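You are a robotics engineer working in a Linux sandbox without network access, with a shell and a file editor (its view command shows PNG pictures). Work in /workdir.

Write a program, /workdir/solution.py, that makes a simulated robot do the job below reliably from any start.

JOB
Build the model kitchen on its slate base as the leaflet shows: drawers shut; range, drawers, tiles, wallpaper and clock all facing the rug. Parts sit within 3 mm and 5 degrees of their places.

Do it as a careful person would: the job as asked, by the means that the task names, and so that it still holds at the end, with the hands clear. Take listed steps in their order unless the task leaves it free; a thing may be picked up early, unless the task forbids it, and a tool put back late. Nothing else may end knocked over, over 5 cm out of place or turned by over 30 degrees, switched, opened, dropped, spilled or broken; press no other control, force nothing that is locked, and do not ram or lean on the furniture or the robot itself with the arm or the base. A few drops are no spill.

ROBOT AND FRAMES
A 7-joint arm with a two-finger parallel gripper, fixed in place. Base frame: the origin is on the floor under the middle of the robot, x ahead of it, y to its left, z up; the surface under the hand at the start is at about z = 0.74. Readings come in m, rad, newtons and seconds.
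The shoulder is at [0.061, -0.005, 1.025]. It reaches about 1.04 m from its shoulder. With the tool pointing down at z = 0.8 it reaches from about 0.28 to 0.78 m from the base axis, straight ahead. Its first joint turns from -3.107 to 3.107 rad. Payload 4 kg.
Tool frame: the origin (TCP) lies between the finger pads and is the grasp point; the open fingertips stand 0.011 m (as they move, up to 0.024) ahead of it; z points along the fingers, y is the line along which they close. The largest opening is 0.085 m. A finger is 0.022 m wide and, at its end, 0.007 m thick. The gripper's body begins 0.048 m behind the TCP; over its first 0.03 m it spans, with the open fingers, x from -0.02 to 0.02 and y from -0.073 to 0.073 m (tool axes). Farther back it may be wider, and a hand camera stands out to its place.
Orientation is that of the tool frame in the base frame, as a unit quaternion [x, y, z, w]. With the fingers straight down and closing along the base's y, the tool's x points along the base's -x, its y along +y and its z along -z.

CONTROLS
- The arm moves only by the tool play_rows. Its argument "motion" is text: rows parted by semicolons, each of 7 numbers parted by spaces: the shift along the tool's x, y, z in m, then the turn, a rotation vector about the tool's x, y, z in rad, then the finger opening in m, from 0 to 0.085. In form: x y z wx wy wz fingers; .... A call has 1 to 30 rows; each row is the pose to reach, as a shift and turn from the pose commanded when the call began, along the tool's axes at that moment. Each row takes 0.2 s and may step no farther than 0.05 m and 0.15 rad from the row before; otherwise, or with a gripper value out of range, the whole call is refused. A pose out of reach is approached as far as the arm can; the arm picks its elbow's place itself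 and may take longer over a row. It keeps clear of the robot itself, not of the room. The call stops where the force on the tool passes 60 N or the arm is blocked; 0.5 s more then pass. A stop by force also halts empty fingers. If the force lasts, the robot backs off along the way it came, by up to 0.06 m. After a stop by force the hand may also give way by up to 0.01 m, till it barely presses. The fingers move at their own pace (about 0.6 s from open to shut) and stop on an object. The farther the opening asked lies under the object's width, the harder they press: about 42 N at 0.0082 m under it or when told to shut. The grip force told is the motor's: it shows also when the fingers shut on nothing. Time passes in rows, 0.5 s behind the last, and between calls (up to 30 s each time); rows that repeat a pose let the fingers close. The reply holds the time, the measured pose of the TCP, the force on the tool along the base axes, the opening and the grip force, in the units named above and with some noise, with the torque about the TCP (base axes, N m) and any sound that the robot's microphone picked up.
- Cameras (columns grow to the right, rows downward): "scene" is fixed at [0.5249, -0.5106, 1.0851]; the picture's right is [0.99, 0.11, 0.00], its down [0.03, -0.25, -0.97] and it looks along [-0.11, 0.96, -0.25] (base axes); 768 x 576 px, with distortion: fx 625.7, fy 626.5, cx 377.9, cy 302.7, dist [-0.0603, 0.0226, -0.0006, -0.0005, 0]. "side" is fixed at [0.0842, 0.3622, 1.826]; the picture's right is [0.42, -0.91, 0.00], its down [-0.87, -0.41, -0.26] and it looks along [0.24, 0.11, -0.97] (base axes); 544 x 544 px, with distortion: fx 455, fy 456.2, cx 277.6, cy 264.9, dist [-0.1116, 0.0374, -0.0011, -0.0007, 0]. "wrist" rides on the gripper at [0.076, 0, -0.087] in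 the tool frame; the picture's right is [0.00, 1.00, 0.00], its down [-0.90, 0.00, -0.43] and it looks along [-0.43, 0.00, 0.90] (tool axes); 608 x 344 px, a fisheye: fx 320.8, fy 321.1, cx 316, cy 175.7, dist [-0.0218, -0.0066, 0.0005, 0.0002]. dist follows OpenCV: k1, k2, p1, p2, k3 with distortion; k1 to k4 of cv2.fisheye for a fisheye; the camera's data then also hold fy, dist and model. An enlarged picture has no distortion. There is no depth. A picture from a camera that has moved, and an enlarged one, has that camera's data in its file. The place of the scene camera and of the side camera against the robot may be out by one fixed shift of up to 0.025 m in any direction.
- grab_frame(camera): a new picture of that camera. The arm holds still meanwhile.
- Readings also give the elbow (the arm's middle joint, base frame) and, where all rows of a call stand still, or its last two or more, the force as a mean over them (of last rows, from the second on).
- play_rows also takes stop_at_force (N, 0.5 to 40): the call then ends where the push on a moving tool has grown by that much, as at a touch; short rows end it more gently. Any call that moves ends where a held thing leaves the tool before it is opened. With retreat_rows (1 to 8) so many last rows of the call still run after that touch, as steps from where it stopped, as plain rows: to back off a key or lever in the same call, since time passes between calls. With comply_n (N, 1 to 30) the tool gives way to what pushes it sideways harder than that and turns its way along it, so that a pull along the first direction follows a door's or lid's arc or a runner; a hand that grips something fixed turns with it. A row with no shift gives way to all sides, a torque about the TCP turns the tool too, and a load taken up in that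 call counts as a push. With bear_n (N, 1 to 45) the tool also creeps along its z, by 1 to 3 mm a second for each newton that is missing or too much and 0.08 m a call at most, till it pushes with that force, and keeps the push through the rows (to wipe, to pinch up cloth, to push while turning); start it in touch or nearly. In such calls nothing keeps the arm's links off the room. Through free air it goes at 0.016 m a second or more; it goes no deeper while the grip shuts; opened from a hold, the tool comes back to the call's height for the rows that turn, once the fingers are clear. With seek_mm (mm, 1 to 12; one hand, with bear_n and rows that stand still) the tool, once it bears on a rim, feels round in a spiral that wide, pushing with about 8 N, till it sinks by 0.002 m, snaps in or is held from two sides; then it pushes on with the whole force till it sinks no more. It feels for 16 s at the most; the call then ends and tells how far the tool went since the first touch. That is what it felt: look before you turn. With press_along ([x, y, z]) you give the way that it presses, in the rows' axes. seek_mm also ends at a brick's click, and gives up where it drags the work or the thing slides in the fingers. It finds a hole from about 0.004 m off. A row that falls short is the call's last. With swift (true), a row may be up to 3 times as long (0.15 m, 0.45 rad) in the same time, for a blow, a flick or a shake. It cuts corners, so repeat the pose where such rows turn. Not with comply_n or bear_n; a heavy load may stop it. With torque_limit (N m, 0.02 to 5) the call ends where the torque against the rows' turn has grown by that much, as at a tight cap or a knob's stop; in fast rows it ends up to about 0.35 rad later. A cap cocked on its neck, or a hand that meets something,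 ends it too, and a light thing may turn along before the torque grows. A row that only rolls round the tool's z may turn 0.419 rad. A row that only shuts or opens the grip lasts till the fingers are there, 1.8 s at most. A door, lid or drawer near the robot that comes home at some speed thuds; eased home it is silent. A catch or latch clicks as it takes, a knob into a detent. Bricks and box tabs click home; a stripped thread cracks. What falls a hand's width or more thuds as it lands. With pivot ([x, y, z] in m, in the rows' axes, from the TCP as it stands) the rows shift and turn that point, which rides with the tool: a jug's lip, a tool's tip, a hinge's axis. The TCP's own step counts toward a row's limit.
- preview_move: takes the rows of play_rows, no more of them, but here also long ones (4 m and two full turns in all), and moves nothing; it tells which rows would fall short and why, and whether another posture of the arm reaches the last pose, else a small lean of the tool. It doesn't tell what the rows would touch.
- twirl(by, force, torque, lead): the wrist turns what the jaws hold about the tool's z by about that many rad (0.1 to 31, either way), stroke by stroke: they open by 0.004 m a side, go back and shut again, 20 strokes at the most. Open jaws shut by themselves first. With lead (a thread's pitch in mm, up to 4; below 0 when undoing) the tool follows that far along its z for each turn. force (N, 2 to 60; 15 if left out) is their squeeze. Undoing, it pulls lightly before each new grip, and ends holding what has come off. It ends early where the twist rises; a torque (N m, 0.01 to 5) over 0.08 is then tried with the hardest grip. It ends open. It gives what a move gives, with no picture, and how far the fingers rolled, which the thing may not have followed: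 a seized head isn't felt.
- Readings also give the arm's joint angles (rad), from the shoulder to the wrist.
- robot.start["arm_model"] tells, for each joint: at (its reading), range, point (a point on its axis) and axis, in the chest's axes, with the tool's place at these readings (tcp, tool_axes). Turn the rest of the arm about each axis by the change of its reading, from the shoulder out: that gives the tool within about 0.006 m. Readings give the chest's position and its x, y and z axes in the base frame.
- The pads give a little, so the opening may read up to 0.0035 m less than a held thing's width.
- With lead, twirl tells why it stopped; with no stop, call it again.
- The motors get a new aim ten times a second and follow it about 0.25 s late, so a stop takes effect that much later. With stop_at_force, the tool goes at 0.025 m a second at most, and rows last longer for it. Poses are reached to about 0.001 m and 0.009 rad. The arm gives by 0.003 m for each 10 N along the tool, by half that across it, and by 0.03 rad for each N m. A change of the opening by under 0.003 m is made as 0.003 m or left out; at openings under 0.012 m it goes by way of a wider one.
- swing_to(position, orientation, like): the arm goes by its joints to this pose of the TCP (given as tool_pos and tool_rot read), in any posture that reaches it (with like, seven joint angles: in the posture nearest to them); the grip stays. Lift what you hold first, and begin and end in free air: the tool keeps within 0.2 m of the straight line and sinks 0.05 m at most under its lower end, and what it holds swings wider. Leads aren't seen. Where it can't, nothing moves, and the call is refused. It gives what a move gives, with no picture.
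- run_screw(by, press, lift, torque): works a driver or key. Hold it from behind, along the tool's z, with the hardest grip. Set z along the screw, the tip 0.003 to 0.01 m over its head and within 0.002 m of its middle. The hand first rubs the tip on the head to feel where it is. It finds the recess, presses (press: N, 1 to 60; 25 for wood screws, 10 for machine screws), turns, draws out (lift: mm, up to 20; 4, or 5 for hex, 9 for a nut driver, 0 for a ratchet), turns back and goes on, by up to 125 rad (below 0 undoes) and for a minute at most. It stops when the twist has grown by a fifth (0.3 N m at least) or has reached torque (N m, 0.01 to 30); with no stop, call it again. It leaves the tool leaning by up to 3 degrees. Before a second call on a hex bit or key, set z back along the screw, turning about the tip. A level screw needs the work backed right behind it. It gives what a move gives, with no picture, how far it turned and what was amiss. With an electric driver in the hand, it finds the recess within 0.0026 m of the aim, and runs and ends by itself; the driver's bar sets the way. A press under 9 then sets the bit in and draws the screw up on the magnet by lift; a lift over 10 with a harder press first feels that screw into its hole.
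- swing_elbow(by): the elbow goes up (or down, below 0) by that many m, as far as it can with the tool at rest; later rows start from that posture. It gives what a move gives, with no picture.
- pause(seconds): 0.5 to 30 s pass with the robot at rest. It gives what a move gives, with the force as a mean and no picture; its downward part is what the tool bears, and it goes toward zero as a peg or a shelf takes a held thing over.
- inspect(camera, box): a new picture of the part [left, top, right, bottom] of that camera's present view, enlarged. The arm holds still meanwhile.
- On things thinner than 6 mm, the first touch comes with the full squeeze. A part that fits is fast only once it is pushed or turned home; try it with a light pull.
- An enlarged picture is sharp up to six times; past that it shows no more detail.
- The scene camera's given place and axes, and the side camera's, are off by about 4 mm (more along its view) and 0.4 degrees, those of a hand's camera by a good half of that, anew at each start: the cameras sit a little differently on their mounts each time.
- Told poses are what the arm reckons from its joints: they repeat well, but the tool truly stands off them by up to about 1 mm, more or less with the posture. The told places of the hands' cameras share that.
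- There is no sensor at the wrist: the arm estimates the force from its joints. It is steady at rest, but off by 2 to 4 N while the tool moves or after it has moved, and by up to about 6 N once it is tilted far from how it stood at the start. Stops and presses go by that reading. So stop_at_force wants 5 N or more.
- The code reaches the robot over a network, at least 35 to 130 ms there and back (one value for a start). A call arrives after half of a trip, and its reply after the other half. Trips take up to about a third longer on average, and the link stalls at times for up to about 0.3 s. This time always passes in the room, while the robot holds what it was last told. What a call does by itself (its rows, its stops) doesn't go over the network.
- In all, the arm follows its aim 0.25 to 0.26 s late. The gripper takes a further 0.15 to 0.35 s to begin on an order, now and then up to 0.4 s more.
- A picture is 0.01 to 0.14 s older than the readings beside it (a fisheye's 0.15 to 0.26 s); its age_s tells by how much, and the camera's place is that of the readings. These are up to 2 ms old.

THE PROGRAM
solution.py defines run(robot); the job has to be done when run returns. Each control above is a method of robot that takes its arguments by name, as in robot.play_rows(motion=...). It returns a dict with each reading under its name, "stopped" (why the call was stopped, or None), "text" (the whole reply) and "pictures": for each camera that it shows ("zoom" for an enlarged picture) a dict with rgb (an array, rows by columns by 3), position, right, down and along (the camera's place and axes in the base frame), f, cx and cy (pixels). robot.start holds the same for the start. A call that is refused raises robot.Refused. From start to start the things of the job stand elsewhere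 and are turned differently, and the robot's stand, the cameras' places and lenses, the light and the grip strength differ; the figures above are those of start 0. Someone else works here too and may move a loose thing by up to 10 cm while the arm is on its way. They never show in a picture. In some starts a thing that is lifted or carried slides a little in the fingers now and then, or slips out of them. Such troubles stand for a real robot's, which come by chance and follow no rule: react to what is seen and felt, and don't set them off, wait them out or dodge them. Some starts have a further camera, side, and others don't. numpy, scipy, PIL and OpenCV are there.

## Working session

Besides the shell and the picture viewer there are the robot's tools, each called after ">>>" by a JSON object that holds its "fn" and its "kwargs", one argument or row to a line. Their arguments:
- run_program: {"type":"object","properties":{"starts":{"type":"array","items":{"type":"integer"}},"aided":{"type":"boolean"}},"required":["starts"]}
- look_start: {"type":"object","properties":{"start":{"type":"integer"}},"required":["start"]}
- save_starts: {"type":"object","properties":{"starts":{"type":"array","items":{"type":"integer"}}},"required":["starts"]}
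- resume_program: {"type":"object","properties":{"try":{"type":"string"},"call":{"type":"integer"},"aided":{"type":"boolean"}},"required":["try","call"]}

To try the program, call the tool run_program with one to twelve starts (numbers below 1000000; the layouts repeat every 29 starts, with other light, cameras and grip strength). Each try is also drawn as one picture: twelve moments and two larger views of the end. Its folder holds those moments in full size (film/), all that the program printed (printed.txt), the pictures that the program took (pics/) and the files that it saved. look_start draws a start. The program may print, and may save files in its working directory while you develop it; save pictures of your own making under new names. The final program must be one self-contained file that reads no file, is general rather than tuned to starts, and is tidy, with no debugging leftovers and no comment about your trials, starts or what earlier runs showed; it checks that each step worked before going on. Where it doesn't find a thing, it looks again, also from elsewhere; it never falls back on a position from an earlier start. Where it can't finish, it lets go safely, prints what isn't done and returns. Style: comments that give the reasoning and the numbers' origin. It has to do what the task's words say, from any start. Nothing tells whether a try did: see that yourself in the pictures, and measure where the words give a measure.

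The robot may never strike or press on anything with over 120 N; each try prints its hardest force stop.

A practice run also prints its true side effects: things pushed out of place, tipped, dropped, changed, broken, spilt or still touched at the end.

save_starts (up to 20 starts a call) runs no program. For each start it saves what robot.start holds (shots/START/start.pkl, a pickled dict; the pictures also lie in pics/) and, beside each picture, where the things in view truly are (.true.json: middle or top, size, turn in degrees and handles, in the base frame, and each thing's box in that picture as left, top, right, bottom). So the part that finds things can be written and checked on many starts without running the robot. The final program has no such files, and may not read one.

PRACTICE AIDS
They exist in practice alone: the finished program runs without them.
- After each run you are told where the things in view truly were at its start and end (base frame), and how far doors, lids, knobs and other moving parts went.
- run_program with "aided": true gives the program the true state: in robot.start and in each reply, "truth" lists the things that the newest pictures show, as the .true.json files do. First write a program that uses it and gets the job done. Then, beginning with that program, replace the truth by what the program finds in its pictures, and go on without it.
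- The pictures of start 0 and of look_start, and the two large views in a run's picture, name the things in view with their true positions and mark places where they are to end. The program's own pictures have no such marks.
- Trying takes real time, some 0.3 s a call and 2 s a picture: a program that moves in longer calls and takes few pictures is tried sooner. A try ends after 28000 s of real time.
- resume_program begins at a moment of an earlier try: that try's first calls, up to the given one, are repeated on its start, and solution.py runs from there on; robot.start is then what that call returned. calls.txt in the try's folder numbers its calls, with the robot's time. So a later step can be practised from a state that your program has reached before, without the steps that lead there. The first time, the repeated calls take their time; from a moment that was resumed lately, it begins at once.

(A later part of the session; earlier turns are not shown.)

```bash
cd /workdir && cat src/c_view.py src/d_parts.py
```

```text
# ---------------------------------------------------------------- pictures and model fits

class View:
    """An enlarged (hence undistorted) picture of the wrist camera."""

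    def __init__(self, picture, mount, opening):
        self.told = pose(picture["position"], np.array([picture[k] for k in ("right", "down", "along")]).T)
        self.told[:3, :3] = turn(turn_of(self.told))
        self.mount, self.opening, self.tool = mount, opening, self.told @ inv(CAMERA)
        self.blockers = [(hand_shape(round(opening / MM))[1], self.tool)]
        self.f, self.centre = picture["f"], np.array([picture["cx"], picture["cy"]])
        self.rgb = picture["rgb"]
        self.picture = picture  # DEV
        self.size = np.array(self.rgb.shape[1::-1])
        # Logarithms make an edge's strength independent of the light; the two colour
        # differences count double as shadows hardly show in them.
        r, g, b = cv2.split(np.log(cv2.GaussianBlur(self.rgb.astype(np.float32), (0, 0), 0.7) + 12))
        self.tones = cv2.merge([(r + g + b) / 3, 1.5 * (r - g), 1.0 * (g - b)])
        self.fields = {}

    @property
    def camera(self):
        return self.told @ self.mount

    @property
    def eye(self):
        return self.camera[:3, 3]

    def project(self, X):
        Y = apply(inv(self.camera), X)
        return self.f * Y[..., :2] / np.maximum(Y[..., 2:], 1e-3) + self.centre

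    def rays(self, u):
        u = np.atleast_2d(u)
        return np.c_[(u - self.centre) / self.f, np.ones(len(u))] @ self.camera[:3, :3].T

    def sample(self, image, u):
        u = u.astype(np.float32).reshape(len(u), -1, 2)
        return cv2.remap(image, u, None, cv2.INTER_LINEAR, borderMode=cv2.BORDER_REPLICATE)

    def field(self, blur):
        """Edge directions of the picture, smoothed over about `blur` pixels."""
        blur = 2.0 ** np.clip(np.round(np.log2(blur)), 0, 3)
        if blur not in self.fields:
            self.fields[blur] = edge_field(self.tones, blur)
        return self.fields[blur]

    def uncovered(self, others=()):
        """A picture that is 1 wherever neither the hand nor one of the other things shows."""
        mask = np.zeros(self.size[::-1], np.float32)
        mask[3:-3, 3:-3] = 1
        for shape, T in (*self.blockers, *others):
            for solid in shape.solids:
                u = np.clip(self.project(apply(T, solid)), -1e5, 1e5).astype(np.int32)
                cv2.fillConvexPoly(mask, cv2.convexHull(u), 0)
        return cv2.erode(mask, np.ones((7, 7)))

    def shows(self, X, others=(), border=4):
        """Which points lie in the picture with none of the other things in front."""
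        u = self.project(X)
        ok = ((u > border) & (u < self.size - border)).all(1)
        for shape, T in self.before(X[ok], others) if ok.any() else ():
            back = inv(T)
            ok[ok] = ~shape.hides(apply(back, X[ok]), apply(back, self.eye), 0.3 * MM)
        return ok

    def before(self, X, others):
        """Those of the hand and the other things that come near the lines of sight to the points."""
        bodies, middle, eye = [*self.blockers, *others], X.mean(0), self.eye
        centres = np.array([apply(T, shape.middle) for shape, T in bodies]).reshape(-1, 3)
        s = np.clip((centres - eye) @ (middle - eye) / np.sum((middle - eye) ** 2), 0, 1)
        off = np.linalg.norm(eye + s[:, None] * (middle - eye) - centres, axis=1) - np.linalg.norm(X - middle, axis=1).max()
        return [body for body, d in zip(bodies, off) if d < body[0].radius]

    def outline(self, shape, T, others=()):
        """Indices of the shape's edge points that should show as edges."""
        eye = apply(inv(T), self.eye)
        sight = unit(eye - shape.p)
        a, b = np.sum(shape.n1 * sight, 1), np.sum(shape.n2 * sight, 1)
        i = np.flatnonzero(shape.sharp & (((a > 0) != (b > 0)) | (shape.crease & (a > 0.03) & (b > 0.03))))
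        i = i[self.shows(apply(T, shape.p[i]), others)]
        return i[~shape.hides(shape.p[i], eye)]

    def match(self, shape, T, reach, others=()):
        """Searches the picture within `reach` (m) across each model edge.

        Returns per edge point: its index, its place, the direction in which a shift of it shows,
        the offset (m) of the picture's edge along that, a weight, and its length in the picture (m).
        """
        i = self.outline(shape, T, others)
        if not len(i):
            return i, np.zeros((0, 3)), np.zeros((0, 3)), np.zeros(0), np.zeros(0), np.zeros(0)
        X, span = apply(T, shape.p[i]), shape.span[i] @ T[:3, :3].T
        normal = np.cross(span, unit(X - self.eye))
        length, normal = np.linalg.norm(normal, axis=1), unit(normal)
        u = self.project(X)
        along = self.project(X + span / 2) - self.project(X - span / 2)
        across = unit(along[:, ::-1] * [1, -1])
        scale = np.sum((self.project(X + MM * normal) - u) * across, 1) / MM
        across, scale = across * np.sign(scale)[:, None], np.maximum(np.abs(scale), 1)
        n = int(np.clip(reach * np.median(scale), 2, 60)) + 2
        steps = np.arange(-n - 0.5, n + 1)
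        line = u[:, None] + steps[:, None] * across[:, None]
        slope = np.diff(sum(self.sample(self.tones, line + s * along[:, None]) for s in (-0.4, -0.2, 0, 0.2, 0.4)) / 5, axis=1)
        strength = np.linalg.norm(slope, axis=2)
        side = np.sign(np.sum((shape.bright[i] @ T[:3, :3].T) * normal, 1))
        strength[side[:, None] * slope[..., 0] < 0] *= 0.1
        mid, offsets = strength[:, 1:-1], np.arange(-n + 1, n)
        peaks = (mid >= strength[:, :-2]) & (mid > strength[:, 2:])
        clarity = mid ** 2 / (mid ** 2 + EDGE_CONTRAST ** 2)
        k = np.argmax(peaks * clarity * mid ** 0.3 * np.exp(-(offsets / n) ** 2), 1)
        rows = np.arange(len(i))
        left, top, right = (strength[rows, k + d] for d in range(3))
        shift = offsets[k] + 0.5 * (left - right) / np.minimum(left - 2 * top + right, -1e-9)
        found = peaks[rows, k]
        return i, X, normal, np.where(found, shift, n) / scale, found * clarity[rows, k] ** 2, length


EDGE_CONTRAST = 0.015  # step in log tone per pixel at which an edge stands out from the grain
LAYER = 4 * MM  # between a chart's layers; half of it shifts an edge by 1 mm in a slanting view


def tukey(residual, limit):
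    return np.clip(1 - (residual / limit) ** 2, 0, 1) ** 2


def edge_field(tones, blur, floor=1.0):
    """Cosine and sine of twice the angle of the edge normal, fading to 0 where nothing stands out.

    Doubling the angle makes it the same for dark-on-light and light-on-dark.
    """
    smooth = cv2.GaussianBlur(tones, (0, 0), blur / 2)
    gx, gy = (cv2.Sobel(smooth, -1, *d, scale=1 / 8) for d in ((1, 0), (0, 1)))
    xx, yy, xy = (cv2.transform(v, np.ones((1, 3))) for v in (gx * gx, gy * gy, gx * gy))
    energy = xx + yy + (floor * EDGE_CONTRAST / np.sqrt(blur)) ** 2
    return cv2.GaussianBlur(cv2.merge([(xx - yy) / energy, 2 * xy / energy]), (0, 0), blur * 0.6)


def spaced(half, step):
    n = int(np.ceil(half / step))
    return np.linspace(-half, half, 2 * n + 1)


def search(shape, poses, shifts, views, step, others=()):
    """Score of every pose under every shift, by how well the model's edges lie on the pictures'."""
    scores = np.zeros((len(poses), len(shifts)))
    for k, T in enumerate(poses):
        total = 0
        for view in views:
            i = view.outline(shape, T, others)
            i = i[::1 + len(i) // 160]
            if len(i) < 3:
                continue
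            X, span = apply(T, shape.p[i]), shape.span[i] @ T[:3, :3].T
            along = view.project(X + span / 2) - view.project(X - span / 2)
            length, (dx, dy) = np.linalg.norm(along, axis=1), unit(along).T
            field = view.field(0.8 * step * view.f / np.linalg.norm(T[:3, 3] - view.eye))
            seen = view.sample(field, view.project(X[:, None] + shifts))
            scores[k] += (length * (dy * dy - dx * dx)) @ seen[..., 0] - (length * 2 * dx * dy) @ seen[..., 1]
            total += length.sum()
        scores[k] /= max(total, 1e-9)
    return scores


class Fit(NamedTuple):
    T: np.ndarray
    share: float  # of the model's edges that were found in the pictures
    length: float  # of the model's edges

    @property
    def evidence(self):
        """Edges found, less what chance would give; unlike the share it grows with the detail explained."""
        return self.length * (self.share - 0.4)


def refine(shape, T, views, reaches, slack, others=()):
    """Fits the pose to the pictures' edges, searching within each of `reaches` (mm) in turn.

    `slack` gives how far the pose may be expected to lie from T: three shifts and three turns in
    T's own axes, 0 for those that are known.
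    """
    start, slack = T, np.maximum(slack, 1e-7)
    for reach in np.multiply(reaches, MM):
        found = [view.match(shape, T, reach, others) for view in views]
        if sum(len(f[0]) for f in found) < 6:
            return Fit(T, 0.0, 0.0)
        X, normal, offset, weight, length = (np.concatenate([f[k] for f in found]) for k in range(1, 6))
        J = np.c_[normal @ T[:3, :3], np.cross(X - T[:3, 3], normal) @ T[:3, :3]]
        gone = np.r_[apply(inv(start), T[:3, 3]), turn_of(inv(start) @ T)]
        x = np.zeros(6)
        for limit in np.linspace(1.3, 0.6, 5) * reach:
            # Every 10 mm of edge counts as one measurement that is good to a quarter of the reach.
            w = weight * tukey(offset - J @ x, limit) * length / (10 * MM) / (reach / 4) ** 2
            x = np.linalg.solve(J.T @ (J * w[:, None]) + np.diag(slack ** -2), J.T @ (w * offset) - gone / slack ** 2)
        T = T @ pose(x[:3], turn(x[3:]))
        share = np.sum(length * np.sqrt(weight) * tukey(offset - J @ x, reach)) / length.sum()
    return Fit(T, share, length.sum())


class Chart:
    """A stretch of the table as the views show it, laid out in square cells like a map.

    An edge is sharp only in the layer at its own height; in the others the views disagree on it.
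    """

    def __init__(self, views, corner, size, others=(), cell=1.5 * MM):
        self.views, self.corner, self.cell, self.layers = views, corner, cell, {}
        self.size = np.array(size)
        j, i = np.meshgrid(*(np.arange(fft.next_fast_len(int(s / cell))) for s in size))
        self.X = apply(pose((*corner[:2, 3], TABLE), corner[:3, :3]), np.stack([j, i, 0 * i], -1) * cell)
        self.masks = [view.uncovered(others) for view in views]
        self.tones, count = np.zeros(self.X.shape, np.float32), np.zeros((*i.shape, 1))
        for tones, mask in self.flattened(2 * LAYER):
            self.tones += tones * mask[..., None]
            count += mask[..., None]
        self.tones /= np.maximum(count, 1)
        self.seen = count[..., 0] > 0

    def flattened(self, height):
        """Each view's tones in the plane at that height over the table, and where it sees that plane."""
        corners = self.X[(0, 0, 1), (0, 1, 0)] + EZ * height
        for view, uncovered in zip(self.views, self.masks):
            origin, along, across = apply(inv(view.camera), corners)
            K = np.array([[view.f, 0, view.centre[0]], [0, view.f, view.centre[1]], [0, 0, 1]])
            H = K @ np.c_[along - origin, across - origin, origin]
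            shrink = np.clip(self.cell * view.f / abs(view.eye[2] - TABLE - height), 1, 8)
            tones, mask = (cv2.warpPerspective(image, H, self.X.shape[1::-1], flags=cv2.INTER_LINEAR | cv2.WARP_INVERSE_MAP)
                           for image in (cv2.GaussianBlur(view.tones, (0, 0), 0.3 * shrink), uncovered))
            yield tones, (mask > 0.99) & ((self.X + EZ * height - view.eye) @ view.camera[:3, 2] > 0)

    def layer(self, height):
        """The spectrum of the edge directions at that height."""
        if height not in self.layers:
            edges, count = np.zeros((*self.X.shape[:2], 2), np.float32), np.zeros(self.X.shape[:2])
            for tones, mask in self.flattened(height):
                x, y, w, h = cv2.boundingRect(mask.astype(np.uint8))
                if w * h:
                    part = slice(y, y + h), slice(x, x + w)
                    edges[part] += edge_field(tones[part], 1.0, 1.6) * mask[part][..., None]
                    count += mask
            self.layers[height] = fft.fft2(((edges @ [1, 1j]) / np.maximum(count, 1)).astype(np.complex64))
        return self.layers[height]

    def covers(self, X, beyond=0.0):
        Y = apply(inv(self.corner), X)[..., :2]
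        return ((Y > -beyond) & (Y < self.size + beyond)).all()

    def candidates(self, shape, rest, sweep, handicap):
        """Scores and places of a shape that rests like that, turned by up to `sweep`; the best first."""
        p, span, up = apply(rest, shape.p), shape.span @ rest[:3, :3].T, rest[2, :3]
        i = ((shape.n1 @ up > 0.01) != (shape.n2 @ up > 0.01)) | (shape.bright.any(1) & (shape.n1 @ up > 0.3))
        i &= shape.sharp & ~shape.hides(shape.p, 10 * up) & (np.hypot(span[:, 0], span[:, 1]) > 0.1 * MM)
        p, span, level = p[i, :2] @ [1, 1j] / self.cell, span[i, :2] @ [1, 1j], np.round(p[i, 2] / LAYER)
        levels = [k for k in np.unique(level) if np.abs(span[level == k]).sum() > 0.12 * np.abs(span).sum()] or [np.median(level)]
        weights = -span ** 2 / np.abs(span) / np.abs(span[np.isin(level, levels)]).sum()  # the normal's angle, doubled
        best, best_yaw = np.full(self.X.shape[:2], -1.0), np.zeros(self.X.shape[:2])
        for yaw in np.arange(0, sweep + 1e-9, np.clip(1.4 / np.abs(p).max(), 1.5 * DEG, 10 * DEG)):
            spun, spectrum = np.exp(1j * (yaw - yaw_of(self.corner))), 0
            for k in levels:
                template, at = np.zeros(best.shape, np.complex64), np.round(p[level == k] * spun)
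                np.add.at(template, (at.imag.astype(int) % len(best), at.real.astype(int) % best.shape[1]), weights[level == k] * spun ** 2)
                spectrum = spectrum + self.layer(k * LAYER) * fft.fft2(template).conj()
            score = fft.ifft2(spectrum).real
            best_yaw[score > best] = yaw
            best = np.maximum(best, score)
        apart_cells = 2 * int(15 * MM / self.cell) + 1
        rank = best - handicap
        i, j = np.nonzero((rank == cv2.dilate(rank, np.ones((apart_cells, apart_cells)))) & (best > 0.25))
        order = np.argsort(-rank[i, j])[:200]
        return [(best[k], flat(*self.X[k], best_yaw[k])) for k in zip(i[order], j[order])]


def calibrate(shape, T, views):
    """Finds how the wrist camera truly sits on its mount, from views of a thing of known height.

    Each view is fitted on its own first, since the mount can be off by 6 mm. Returns the mount,
    the thing's pose and how many views agreed.
    """
    seen = []
    for view in views:
        if len(view.outline(shape, T)) < 0.3 * len(shape.p):
            continue
        shifts = np.array([(x, y, 0) for x in spaced(0.016, 0.002) for y in spaced(0.016, 0.002)])
        poses = [moved(T, EZ * z) for z in (-0.007, 0, 0.007)]
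        scores = search(shape, poses, shifts, [view], 0.002)
        k, j = np.unravel_index(scores.argmax(), scores.shape)
        fit, share, _ = refine(shape, moved(poses[k], shifts[j]), [view], (5, 4, 3, 2, 1.5, 1, 1), (0.01,) * 3 + (0.02,) * 3)
        points = shape.p[view.outline(shape, fit)]
        if share > 0.45 and len(points) > 100:
            points = points[::len(points) // 20]
            seen.append((view.told, points, unit(apply(inv(view.camera) @ fit, points))))

    def misses(x):
        out = []
        for told, points, sight in seen:
            Y = apply(inv(told @ pose(x[:3], turn(x[3:6]))) @ flat(*x[6:8], T[2, 3], x[8]), points)
            out.append(np.cross(Y, sight) / MM)
        return out

    def residuals(x):
        # The mount is good to a few mm and tenths of a degree.
        return np.concatenate([m.ravel() for m in misses(x)] + [x[:3] / 0.01, x[3:6] / 0.01])

    x = least_squares(residuals, [0, 0, 0, 0, 0, 0, *T[:2, 3], yaw_of(T)], loss="soft_l1", f_scale=0.3, x_scale=MM).x
    return pose(x[:3], turn(x[3:6])), flat(*x[6:8], T[2, 3], x[8]), sum(np.abs(m).mean() < 0.4 for m in misses(x))


# ---------------------------------------------------------------- the kit, as measured in pictures
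# Each part has its origin under its middle, x along its width and its front towards -y.

def band(x0, x1, y0, y1, bright=True):
    """The long edges of a stripe painted on the plane z = 0."""
    corners = [(x0, y0, 0), (x1, y0, 0), (x1, y1, 0), (x0, y1, 0)][::1 if bright else -1]
    return [(a, b, EZ) for a, b in zip(corners, corners[1:] + corners[:1]) if np.abs(np.subtract(a, b)).max() > 3]


def ring(x, y, r, bright):
    a = np.linspace(0, 2 * np.pi, 33)[::1 if bright else -1]
    corners = np.c_[x + r * np.cos(a), y + r * np.sin(a), 0 * a]
    return [(p, q, EZ) for p, q in zip(corners, corners[1:])]


def hole(x, r):
    """The dark mouth of a hole in the underside."""
    return [(p, q, -EZ) for p, q, _ in ring(x, 0, r, True)]


def peg(x, y, z, height, radius):
    return lathe([(radius, z), (radius, z + height - 2.5), (0.72 * radius, z + height)], x, y, 12)


BASE_HEIGHT = 22 * MM
PEG_ROW, TILE_SLOT, WALL_SLOT = 13.2, 43.55, 63.5


def base_shape():
    """The base, with its origin on top: two slots, the joints of the slates and the rug's rings."""
    paint = band(-125.6, 125.6, WALL_SLOT - 3.8, WALL_SLOT + 3.8, False) + band(-95.7, 95.7, TILE_SLOT - 3.25, TILE_SLOT + 3.25, False)
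    for y, x0, x1 in ((24.6, -130, 130), (-8.4, -130, 130), (-41.4, -130, -15), (-41.4, 48, 130)):
        paint += band(x0, x1, y - 0.74, y + 0.74)
    for first, y0, y1 in ((-83.2, 27, 34), (-110, -6, 22), (-83.2, -39, -10), (-110, -72, -44)):
        for x in np.arange(first, 130, 50.93):
            if y0 > -10 or not -15 < x < 48:
                paint += band(x - 0.74, x + 0.74, y0, y1)
    for k in range(7):
        paint += ring(16, -44.7, 26.5 - 3 * k, k % 2 == 0)
    pegs = [peg(s * x, PEG_ROW, 0, 7, r) for x, r in ((40.4, 4.2), (81, 3.2), (113, 3.2)) for s in (1, -1)]
    return Shape([box(-134.8, 134.8, -74.4, 74.4, -BASE_HEIGHT / MM, 0)] + pegs, paint, 4)


def carcass_shape():
    sides = [box(-29, -25.5, -23.5, 23.5, 0, 68.6), box(25.5, 29, -23.5, 23.5, 0, 68.6), box(-25.5, 25.5, 20.5, 23.5, 0, 68.6)]
    boards = [box(-25.5, 25.5, -23.5, 20.5, *z) for z in ((0, 9.1), (26.1, 28.6), (45.6, 48.1), (65.1, 68.6))]
    return Shape(sides + boards + [peg(x, -2.3, 68.6, 4.4, 3) for x in (-16, 16)])


def drawer_shape():
    return Shape([box(-27.3, 27.3, -23.5, -19.5, 0, 17.2), box(-24.6, -21.6, -19.5, 23.5, 0, 15.7), box(21.6, 24.6, -19.5, 23.5, 0, 15.7),
                  box(-21.6, 21.6, 20.5, 23.5, 0, 15.7), box(-21.6, 21.6, -19.5, 20.5, 0, 2)])


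def range_shape():
    return Shape([box(-66.2, 66.2, -23.8, 25.5, 0, 71.3)] + [peg(x, 0.2, 71.3, 5.5, 3) for x in (-42, 6.2, 45.2)], step=3)


def mantel_shape():
    return Shape([box(-102.5, 102.5, -10, 10, 7, 13.6), box(-98.5, 98.5, -7, 7, 0, 7), box(56, 66, -2.85, 1.45, 13.6, 19.6),
                  peg(-65.5, -0.7, 13.6, 6, 2.7), peg(-20, -0.7, 13.6, 6, 2.7)], step=3)


def clock_shape():
    """A drum on a foot; only the front has the dark dial."""
    a = np.arange(25) * np.pi / 12
    dial = np.c_[12.2 * np.cos(a), np.full(25, -6.1), 20.4 - 12.2 * np.sin(a)]
    drum = lathe([(14, -6), (14, 6)])[:, [0, 2, 1]] + [0, 0, 20.4]
    return Shape([drum, box(-10.9, 10.9, -6.85, 6.85, 0, 7.7)], [(p, q, -EY) for p, q in zip(dial, dial[1:])])


def leaflet_shape():
    """An A3 sheet with a printed frame, leaning back over its foot plate; the origin is under its lower edge."""
    sheet = pose((0, 0, 5), turn(EX * 60 * DEG))
    frame = band(-201.5, -200.5, 7, 250, False) + band(200.5, 201.5, 7, 250, False) + band(-201, 201, 6.8, 7.8, False)
    return Shape([apply(sheet, box(-210, 210, 0, 300, -3, 0)), box(-203, 203, 10, 192, 0, 4)],
                 [(*apply(sheet, (a, b)), sheet[:3, 2]) for a, b, _ in frame], 8)


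class Kind:
    """A sort of thing: its shape, its tones against the table's, and how often it looks the same in a turn."""

    def __init__(self, name, shape, colour=(0, 0, 0), turns=1):
        self.name, self.shape, self.colour, self.turns = name, shape, np.array(colour), turns
        self.upright = flat(0, 0, -shape.lo[2])

    def rests(self):
        """The ways in which it can lie on a level surface, from upright to upside down."""
        faces, middle, poses = ConvexHull(self.shape.corners).equations, self.shape.middle, [self.upright]
        for down in {ROUND: (EY,), 2: (EY, EX), 1: (EY, -EY, EX, -EX)}[self.turns] + (EZ,):
            # It lies on the face of its hull that is under its middle.
            *normal, offset = min(faces[faces[:, :3] @ down > 0.1], key=lambda f: -(f[:3] @ middle + f[3]) / (f[:3] @ down))
            R = Rotation.align_vectors([-EZ, np.cross(down, EZ) + EX * down[2]], [normal, np.cross(down, EZ) + EX * down[2]], [1e3, 1])[0].as_matrix()
            poses.append(pose(-(R @ middle) * [1, 1, 0] - EZ * offset, R))
        return poses


ROUND = 0
BASE = Kind("base", base_shape(), (-0.3, 0, -0.05))
CARCASS = Kind("carcass", carcass_shape(), (-0.14, 0.28, 0.31))
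DRAWER = Kind("drawer", drawer_shape(), (-0.22, 0.15, 0.11))
WORKTOP = Kind("worktop", Shape([box(-28.9, 28.9, -25.4, 25.4, 0, 7.6)], hole(-16, 3.5) + hole(16, 3.5)), (-0.67, -0.03, -0.09), 2)
RANGE = Kind("range", range_shape(), (-0.66, -0.08, -0.1))
SCONES = Kind("scone board", Shape([lathe([(17, 0), (17, 9.5)])], hole(0, 3.7), vague=[lathe([(13.5, 9.5), (12.5, 18)], sides=12)]), (-0.3, 0.29, 0.26), ROUND)
LID = Kind("hotplate lid", Shape([lathe([(15, 0), (15, 4)]), lathe([(15.5, 4), (15.5, 9.1), (12, 10), (7, 10.7), (1, 11)])], hole(0, 3.7)),
           (0, 0.02, 0.04), ROUND)
TILES = Kind("tile panel", Shape([box(-95, 95, -3, 3, 0, 130)], step=4))
MANTEL = Kind("mantel", mantel_shape(), (-0.12, 0.22, 0.3))
PLANT = Kind("plant", Shape([lathe([(8, 0), (9.5, 15.6)])], vague=[lathe([(5, 15.6), (9, 26), (4, 35)], sides=12)]), (-0.7, -0.1, 0.06), ROUND)
VASE = Kind("vase", Shape([lathe([(7.6, 0), (9.2, 7), (7.5, 13), (3.5, 17.5)]), lathe([(3.5, 17.5), (3.5, 20)])]),
            (-0.35, -0.6, -0.23), ROUND)
CLOCK = Kind("clock", clock_shape(), (-0.14, 0.23, 0.38))
WALL = Kind("wallpaper wall", Shape([box(-124.5, 124.5, -3.5, 3.5, 0, 196)], step=4))
RACK = Kind("rack", Shape([box(-90, 90, -18.5, -3.5, 0, 24), box(-90, 90, 3.5, 38.5, 0, 24), box(-90, 90, 46.5, 61.5, 0, 24)], step=4))
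# The two panels stand in the rack's slots, whose floors are 5 mm up; the wall leans back a little.
IN_RACK = {TILES: flat(0, 0, 5 * MM), WALL: pose((0, 42.5 * MM, 5 * MM), turn(EX * -1.5 * DEG))}
FULL_RACK = Kind("full rack", Shape([solid / MM for solid in RACK.shape.solids]
                                    + [apply(T, kind.shape.corners) / MM for kind, T in IN_RACK.items()], step=6), (-0.2, 0, 0))
LEAFLET = Kind("leaflet", leaflet_shape(), (0.1, -0.02, -0.05))
# The spares of another job lie beside the kit; the nuts look much like the lids.
NUT = Kind("nut", Shape([lathe([(12.4, 0), (12.4, 8), (10.7, 14), (6.2, 18.5), (1, 20)])]), (0.05, 0.02, 0.03), ROUND)
HINGE = Kind("hinge", Shape([box(-12, 12, -62, 62, 0, 10), box(-17, 17, 56, 80, 0, 30)], step=4), (-0.65, -0.29, -0.08))

# Large things first: what is found is ruled out as a place for the smaller ones.
STOCK = {RANGE: 1, CARCASS: 2, MANTEL: 1, DRAWER: 6, WORKTOP: 2, HINGE: 2, SCONES: 1, VASE: 1, PLANT: 1, CLOCK: 1, LID: 2, NUT: 4}

# Where the pads may pinch: the closing axis and the block between them (mm). The first is the best.
PINCHES = {
    CARCASS: [(EX, box(-29, 29, -8, 8, 46, 66)), (EY, box(-8, 8, -23.5, 23.5, 45, 68))],
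    DRAWER: [(EX, box(-27.3, 27.3, -23.5, -19.5, 2, 16)), (EY, box(-8, 8, -23.5, 23.5, 2, 15)), (EX, box(-24.6, 24.6, -4, 12, 2, 15))],
    WORKTOP: [(EX, box(-28.9, 28.9, -8, 8, 2, 7.6)), (EY, box(-8, 8, -25.4, 25.4, 2, 7.6))],
    RANGE: [(EY, box(x - 8, x + 8, -25.2, 25.5, 48, 70)) for x in (0, -35, 35)],
    SCONES: [(EX, box(-17, 17, -3, 3, 2, 9.5))],
    LID: [(EX, box(-15.5, 15.5, -3, 3, 3, 9))],
    MANTEL: [(EY, box(x - 8, x + 8, -9.8, 9.8, 7, 13.6)) for x in (0, -40, 40, -80, 80)],
    PLANT: [(EX, box(-9.5, 9.5, -3, 3, 8, 15.6))],
    VASE: [(EX, box(-9.4, 9.4, -3, 3, 4, 10))],
    CLOCK: [(EY, box(-8, 8, -6.85, 6.85, 2, 7.7)), (EX, box(-14, 14, -5, 5, 16, 24))],
}
```

```bash
cd /workdir && cat src/e_world.py src/f_find.py
```

```text
# ---------------------------------------------------------------- what stands where, and ways through it

class Trouble(Exception):
    """A step did not go as planned."""


class Thing:
    def __init__(self, kind, T):
        self.kind, self.shape, self.T = kind, kind.shape, T
        self.place = None  # its number in PLACES once it is built in

    @property
    def centre(self):
        return apply(self.T, self.shape.middle)

    @property
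    def body(self):
        return self.shape, self.T


SIGHT = CAMERA[:3, :3] @ unit(np.array([0, -0.16, 1]))  # the middle of what the fingers leave free
GAZES = np.array([(0, 0, 0, side, -lean, roll) for lean in np.arange(-0.45, 1.1, 0.1) for side in np.arange(-3, 4) * 0.2
                  for roll in np.arange(-6, 7) * 0.47])
GAZE_AXES = np.array([from_polar(gaze)[:3, :3] for gaze in GAZES])
CRUISE_MARGIN, LOW_MARGIN = 12 * MM, 8 * MM
SWEEP = np.array([0.5, 1, 1, 0.2, 0.2, 0.13])  # how far a unit of each polar number moves the hand's corners


def lowest(bodies):
    return min(apply(T, shape.corners)[:, 2].min() for shape, T in bodies)


def unwound(T):
    """Polar numbers whose roll counts on as the wrist's last joint does."""
    c, q = polar(T), joints(T)
    return c if q is None else np.r_[c[:5], q[6] + wrap(c[5] - q[6])]


class World:
    def __init__(self):
        self.things = []
        self.fences = {}  # planes (inward normal, a point) beyond which the room is unknown
        self.table = None  # lines (outward normal, offset) within which there is table for sure
        self.random = np.random.default_rng(0)

    def add(self, kind, T):
        self.things.append(Thing(kind, T))
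        return self.things[-1]

    def all(self, kind):
        return [thing for thing in self.things if thing.kind is kind]

    def bodies(self, *but):
        return [thing.body for thing in self.things if thing not in but]

    def clearance(self, bodies, limit, but=()):
        """The least gap between these bodies and the other things, or `limit` if all are wider."""
        others = self.bodies(*but)
        centres = np.array([apply(T, shape.middle) for shape, T in others]).reshape(-1, 3)
        radii = np.array([shape.radius for shape, _ in others])
        for shape, T in bodies:
            corners = apply(T, shape.corners)
            limit = min(limit, *(((corners - point) @ normal).min() for normal, point in self.fences.values()), np.inf)
            away = np.linalg.norm(centres - centres.clip(corners.min(0), corners.max(0)), axis=1) - radii
            for k in np.flatnonzero(away < max(limit, 0)):
                limit = gap(shape, T, *others[k], limit)
        return limit

    def route(self, start, goal, load, floor, but=()):
        """Legs of tool poses that take the load (shapes with their poses in the tool frame) to the goal.

        Legs are straight in polar numbers, so they curve round the robot. Trees of legs grow from
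        both ends, first upwards, until a free leg joins them.
        """
        def at(T):
            return [(shape, T @ G) for shape, G in load]

        ends = np.array([unwound(start), unwound(goal)])
        tight = np.array([self.clearance(at(T), CRUISE_MARGIN, but) for T in (start, goal)]) - MM
        low = np.array([lowest(at(T)) for T in (start, goal)]) - 2 * MM

        def leg(a, b):
            count = int(np.linalg.norm((b - a) * SWEEP) / 0.012) + 1
            return a + (b - a) * (np.arange(1, count + 1) / count)[:, None]

        def free(a, b):
            for c in self.random.permutation(leg(a, b)):
                # Where an end is tight or low, the way may be so too, but only close to that end.
                T, gone = from_polar(c), np.linalg.norm((c - ends) * SWEEP, axis=1)
                margin = min(CRUISE_MARGIN, *(tight + 0.1 * gone))
                if joints(T) is None and gone[0] > 0.03 or lowest(at(T)) < min(floor, *(low + 0.3 * gone)):
                    return False
                if self.clearance(at(T), margin, but) < margin:
                    return False
            return True

        trees = [[ends[0]]], [[ends[1]]]
        way = list(ends) if free(*ends) else None
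        for k in range(600 * (way is None)):
            mine, theirs = trees[k % 2], trees[1 - k % 2]
            path = mine[0] if k < 12 else mine[self.random.integers(len(mine))]
            step = np.array([0, 0, 0.04 * (1 + k // 2), 0, 0, 0])
            if k >= 12:
                easy = np.r_[path[-1][0], 0.5, 1.05, 0, 0, path[-1][5]]
                step = self.random.random(6) * (easy - path[-1]) + self.random.normal(0, 0.08 * self.random.random(), 6) / SWEEP
            path = path + [path[-1] + step]
            if free(*path[-2:]):
                mine.append(path)
                near = sorted(theirs, key=lambda other: np.linalg.norm((other[-1] - path[-1]) * SWEEP))[:6]
                other = next((other for other in near if free(path[-1], other[-1])), None)
                if other is not None:
                    way = (path + other[::-1])[::1 - 2 * (k % 2)]
                    break
        if way is None:
            raise Trouble("no free way")
        legs = []
        while len(way) > 1:
            k = next(k for k in range(len(way) - 1, 0, -1) if k == 1 or free(way[0], way[k]))
            legs.append([from_polar(c) for c in leg(way[0], way[k])[::-2][::-1]])
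            way = way[k:]
        return legs

    def inland(self, X):
        """How far the points are from where the table may end."""
        return -(X[..., :2] @ self.table[:, :2].T + self.table[:, 2]).max(-1)

    def harm(self, X, radius):
        """A measure of the harm done if a thing of that radius falls at these points: on other things, or off the table."""
        harm = 1 + 30 * np.clip(1 - (self.inland(X) - radius) / 0.08, 0, 2) ** 2
        for shape, T in self.bodies():
            corners = apply(T, shape.corners)
            sides = ConvexHull(corners[:, :2]).equations
            away = (X[..., :2] @ sides[:, :2].T + sides[:, 2]).max(-1) - radius
            height = min(corners[:, 2].max() - TABLE, 0.15)
            harm += (3 + 60 * height) * np.clip(1 - away / (0.01 + 0.4 * height), 0, 1)
        return harm

    def low_route(self, start, goal, load, floor):
        """Tool poses that keep the last shape of the load low, and over bare table where that can be done.

        Many ways round two corners are graded from above; the best is then raised wherever it is not free.
        """
        def at(T):
            return [(shape, T @ G) for shape, G in load]

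        shape, hold = load[-1]
        a, b = (apply(T @ hold, shape.middle) for T in (start, goal))
        ends, (first, last) = np.array([unwound(start), unwound(goal)]), np.linspace(a, b, 4)[1:3]
        bends = self.random.normal(size=(400, 2, 3)) * [1, 1, 0] * np.linspace(0, 0.12, 400)[:, None, None] + [first, last]
        corners = np.concatenate([np.tile(a, (400, 1, 1)), bends, np.tile(b, (400, 1, 1))], 1)
        lengths = np.linalg.norm(np.diff(corners[..., :2], axis=1), axis=2) + 1e-6
        harm = self.harm(np.linspace(corners[:, :-1], corners[:, 1:], 15), min(shape.radius, 0.04)).mean(0)
        tight = np.array([self.clearance(at(T), LOW_MARGIN) for T in (start, goal)]) - MM
        for k in np.argsort(np.sum(harm * lengths, 1))[:12]:
            gone = np.r_[0, np.cumsum(lengths[k])]
            shares = np.linspace(0, 1, int(np.hypot(gone[-1], np.linalg.norm((ends[1] - ends[0])[3:] * SWEEP[3:])) / 0.008) + 3)
            way = []
            for s in shares:
                X = np.array([np.interp(s * gone[-1], gone, corners[k, :, j]) for j in range(3)])
                T = from_polar(ends[0] + s * (ends[1] - ends[0]))
                T = moved(T, X - apply(T @ hold, shape.middle))
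                T = moved(T, EZ * (floor - lowest(at(T))))
                margin = min(LOW_MARGIN, *(tight + 0.1 * gone[-1] * np.array([s, 1 - s])))
                while T[2, 3] < 1.3 and self.clearance(at(T), margin) < margin:
                    T = moved(T, EZ * 5 * MM)
                way.append(T)
            # Each step is made at the height of its higher end, and rising begins ahead of time.
            z = np.array([T[2, 3] for T in way])
            z[[0, -1]] = start[2, 3], goal[2, 3]
            z = (z - 0.025 * np.maximum(np.abs(np.subtract.outer(*[np.arange(len(z))] * 2)) - 1, 0)).max(1)
            way = [moved(T, EZ * (height - T[2, 3])) for T, height in zip(way, z)]
            if all(joints(T) is not None for T in way[1:]):
                return way + [goal]
        return None

    def viewpoint(self, points, far, towards, start, floor, but=()):
        """A free tool pose that shows the points from about `far` away, in about the direction `towards`."""
        X = points.mean(0)
        axes = turn(EZ * polar(pose(X))[0]) @ GAZE_AXES
        cost = np.arccos(np.clip(axes @ SIGHT @ -unit(towards), -1, 1))
        cost += 0.08 * np.abs(GAZES[:, 5] - polar(start)[5]) + 0.15 * np.hypot(GAZES[:, 3], GAZES[:, 4])
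        stretches = 1.12 ** np.arange(8)
        cost = cost[:, None] + np.log(stretches)
        best, least = None, np.inf
        for k, j in zip(*np.unravel_index(np.argsort(cost, axis=None), cost.shape)):
            if cost[k, j] > min(least, 2.5):
                break
            eye = X - axes[k] @ SIGHT * far * stretches[j]
            T = pose(eye - axes[k] @ CAMERA[:3, 3], axes[k])
            bodies = [(hand(WIDE_OPEN), T)]
            if T[2, 3] < floor or joints(T) is None or lowest(bodies) < floor:
                continue
            if self.clearance(bodies, 2 * CRUISE_MARGIN) > 1.5 * CRUISE_MARGIN:
                hidden = np.zeros(len(points), bool)
                for shape, U in self.bodies(*but):
                    hidden |= shape.hides(apply(inv(U), points), apply(inv(U), eye))
                if cost[k, j] + 2 * hidden.mean() < least:
                    best, least = T, cost[k, j] + 2 * hidden.mean()
        if best is None:
            raise Trouble("no place to look from")
        return best


# ---------------------------------------------------------------- telling things in pictures

def best_views(shape, T, views, others, count):
    X = apply(T, shape.p[::1 + len(shape.p) // 40])
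    worth = np.array([view.shows(X, others).mean() ** 2 * view.f / np.linalg.norm(view.eye - X.mean(0)) for view in views])
    return [views[k] for k in np.argsort(-worth)[:count] if worth[k] > 0.1 * worth.max()]


def level_slack(T, shift, yaw, rise=0.0):
    """Slack (see refine) of a thing that stays on a level surface, on whichever side it rests."""
    up = np.abs(T[2, :3])
    return np.r_[shift * np.sqrt(np.maximum(1 - up ** 2, 0)) + rise * up, yaw * up]


def overlaps(shape, T, others):
    """Whether its outline on the table runs into another thing's; the base may lie under it, and then has to."""
    corners = apply(T, shape.corners)
    outline, raised = cv2.convexHull(corners[:, :2].astype(np.float32)), corners[:, 2].min() > TABLE + 0.8 * BASE_HEIGHT
    for other, U in others:
        theirs = cv2.convexHull(apply(U, other.corners[other.corners @ U[2, :3] + U[2, 3] < TABLE + 0.04])[:, :2].astype(np.float32))
        if (theirs is not None and cv2.intersectConvexConvex(outline * 1000, theirs * 1000)[0] > 60) != (raised and other is BASE.shape):
            return True
    return False


def off_hue(kind, tones, table_tones):
    """How far tones are from this kind's hue, which is counted from the table's. Full sun washes hues out."""
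    hue, seen, glare = kind.colour[1:], (tones - table_tones)[..., 1:], np.clip((tones[..., 0] - 4.9) / 0.4, 0, 1)
    depth = np.clip(seen @ hue / (hue @ hue + 1e-6), 0.75 - 0.55 * glare, 1.3)
    return np.maximum(np.linalg.norm(seen - depth[..., None] * hue, axis=-1) - 0.07 - 0.1 * glare, 0)


def off_colour(kind, T, views, table_tones, others):
    """How much the colour within the outline speaks against this kind; brightness counts against the table round it."""
    shape, random, offs = kind.shape, np.random.default_rng(0), []
    inside = apply(T, shape.middle + 0.75 * np.sqrt(random.random((60, 1))) * (random.choice(shape.p, 60) - shape.middle))
    outside = lathe([(shape.radius + 0.012, TABLE)], *apply(T, shape.middle)[:2])
    for view in views:
        spots = inside[view.shows(inside, others)], outside[view.shows(outside, [*others, (shape, T)])]
        if all(map(len, spots)):
            tones, table = (np.median(view.sample(view.tones, view.project(X))[:, 0], 0) for X in spots)
            offs.append(0.6 * off_hue(kind, tones, table_tones) + 0.08 * np.clip(abs(tones[0] - table[0] - kind.colour[0]) - 0.35, 0, 1))
    return np.median(offs) if offs else 0.1


def sightings(kind, chart, table_tones, others, count, rest=None, facing=None):
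    """Likely poses of that kind of thing on the chart, each with a grade from 0 to about 0.9."""
    shape, rest = kind.shape, kind.upright if rest is None else rest
    spins = kind.turns != ROUND or abs(rest[2, 2]) < 0.9
    width, depth, _ = np.ptp(apply(rest, shape.corners), axis=0)
    # From above a thing is easily taken the wrong way round, a nearly square one also sideways.
    ways = np.arange(0, 2 * np.pi, np.pi / 2 if abs(width - depth) < 0.15 * width else np.pi) if spins and kind.turns != 2 else [0]
    blur = min(width, depth, 0.04) / 4 / chart.cell
    handicap = 0.6 * off_hue(kind, cv2.GaussianBlur(np.where(chart.seen[..., None], chart.tones, table_tones), (0, 0), blur), table_tones)
    found = []
    for score, place in chart.candidates(shape, rest, 2 * np.pi / max(kind.turns, 1) * spins, handicap):
        poses = [place @ spin(EZ * way) @ rest for way in ways]
        poses = [T for T in poses if chart.covers(apply(T, shape.corners), 0.03) and not overlaps(shape, T, others)]
        poses = [T for T in poses if facing is None or unit(facing - T[:3, 3]) @ T[:3, 1] < -0.2]
        views = best_views(shape, poses[0], chart.views, others, 3 if shape.radius < 0.1 else 6) if poses else []
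        if not views:
            continue
        if shape.radius > 0.15:  # its long edges say little about where it stands along them
            shifts = [np.outer(spaced(0.09, 0.003), T[:3, 0]) for T in poses]
            poses = [moved(T, s[search(shape, [T], s, views, 0.003, others).argmax()]) for T, s in zip(poses, shifts)]
        T, share, _ = max((refine(shape, T, views, (4, 3, 2, 1.5, 1.2), level_slack(T, 5 * MM, 0.15 * spins), others) for T in poses),
                          key=lambda fit: fit.evidence)
        found.append(((score + share) / 2 - off_colour(kind, T, views, table_tones, others), T))
        if len(found) == count:
            break
    return sorted(found, key=lambda sighting: -sighting[0])
```

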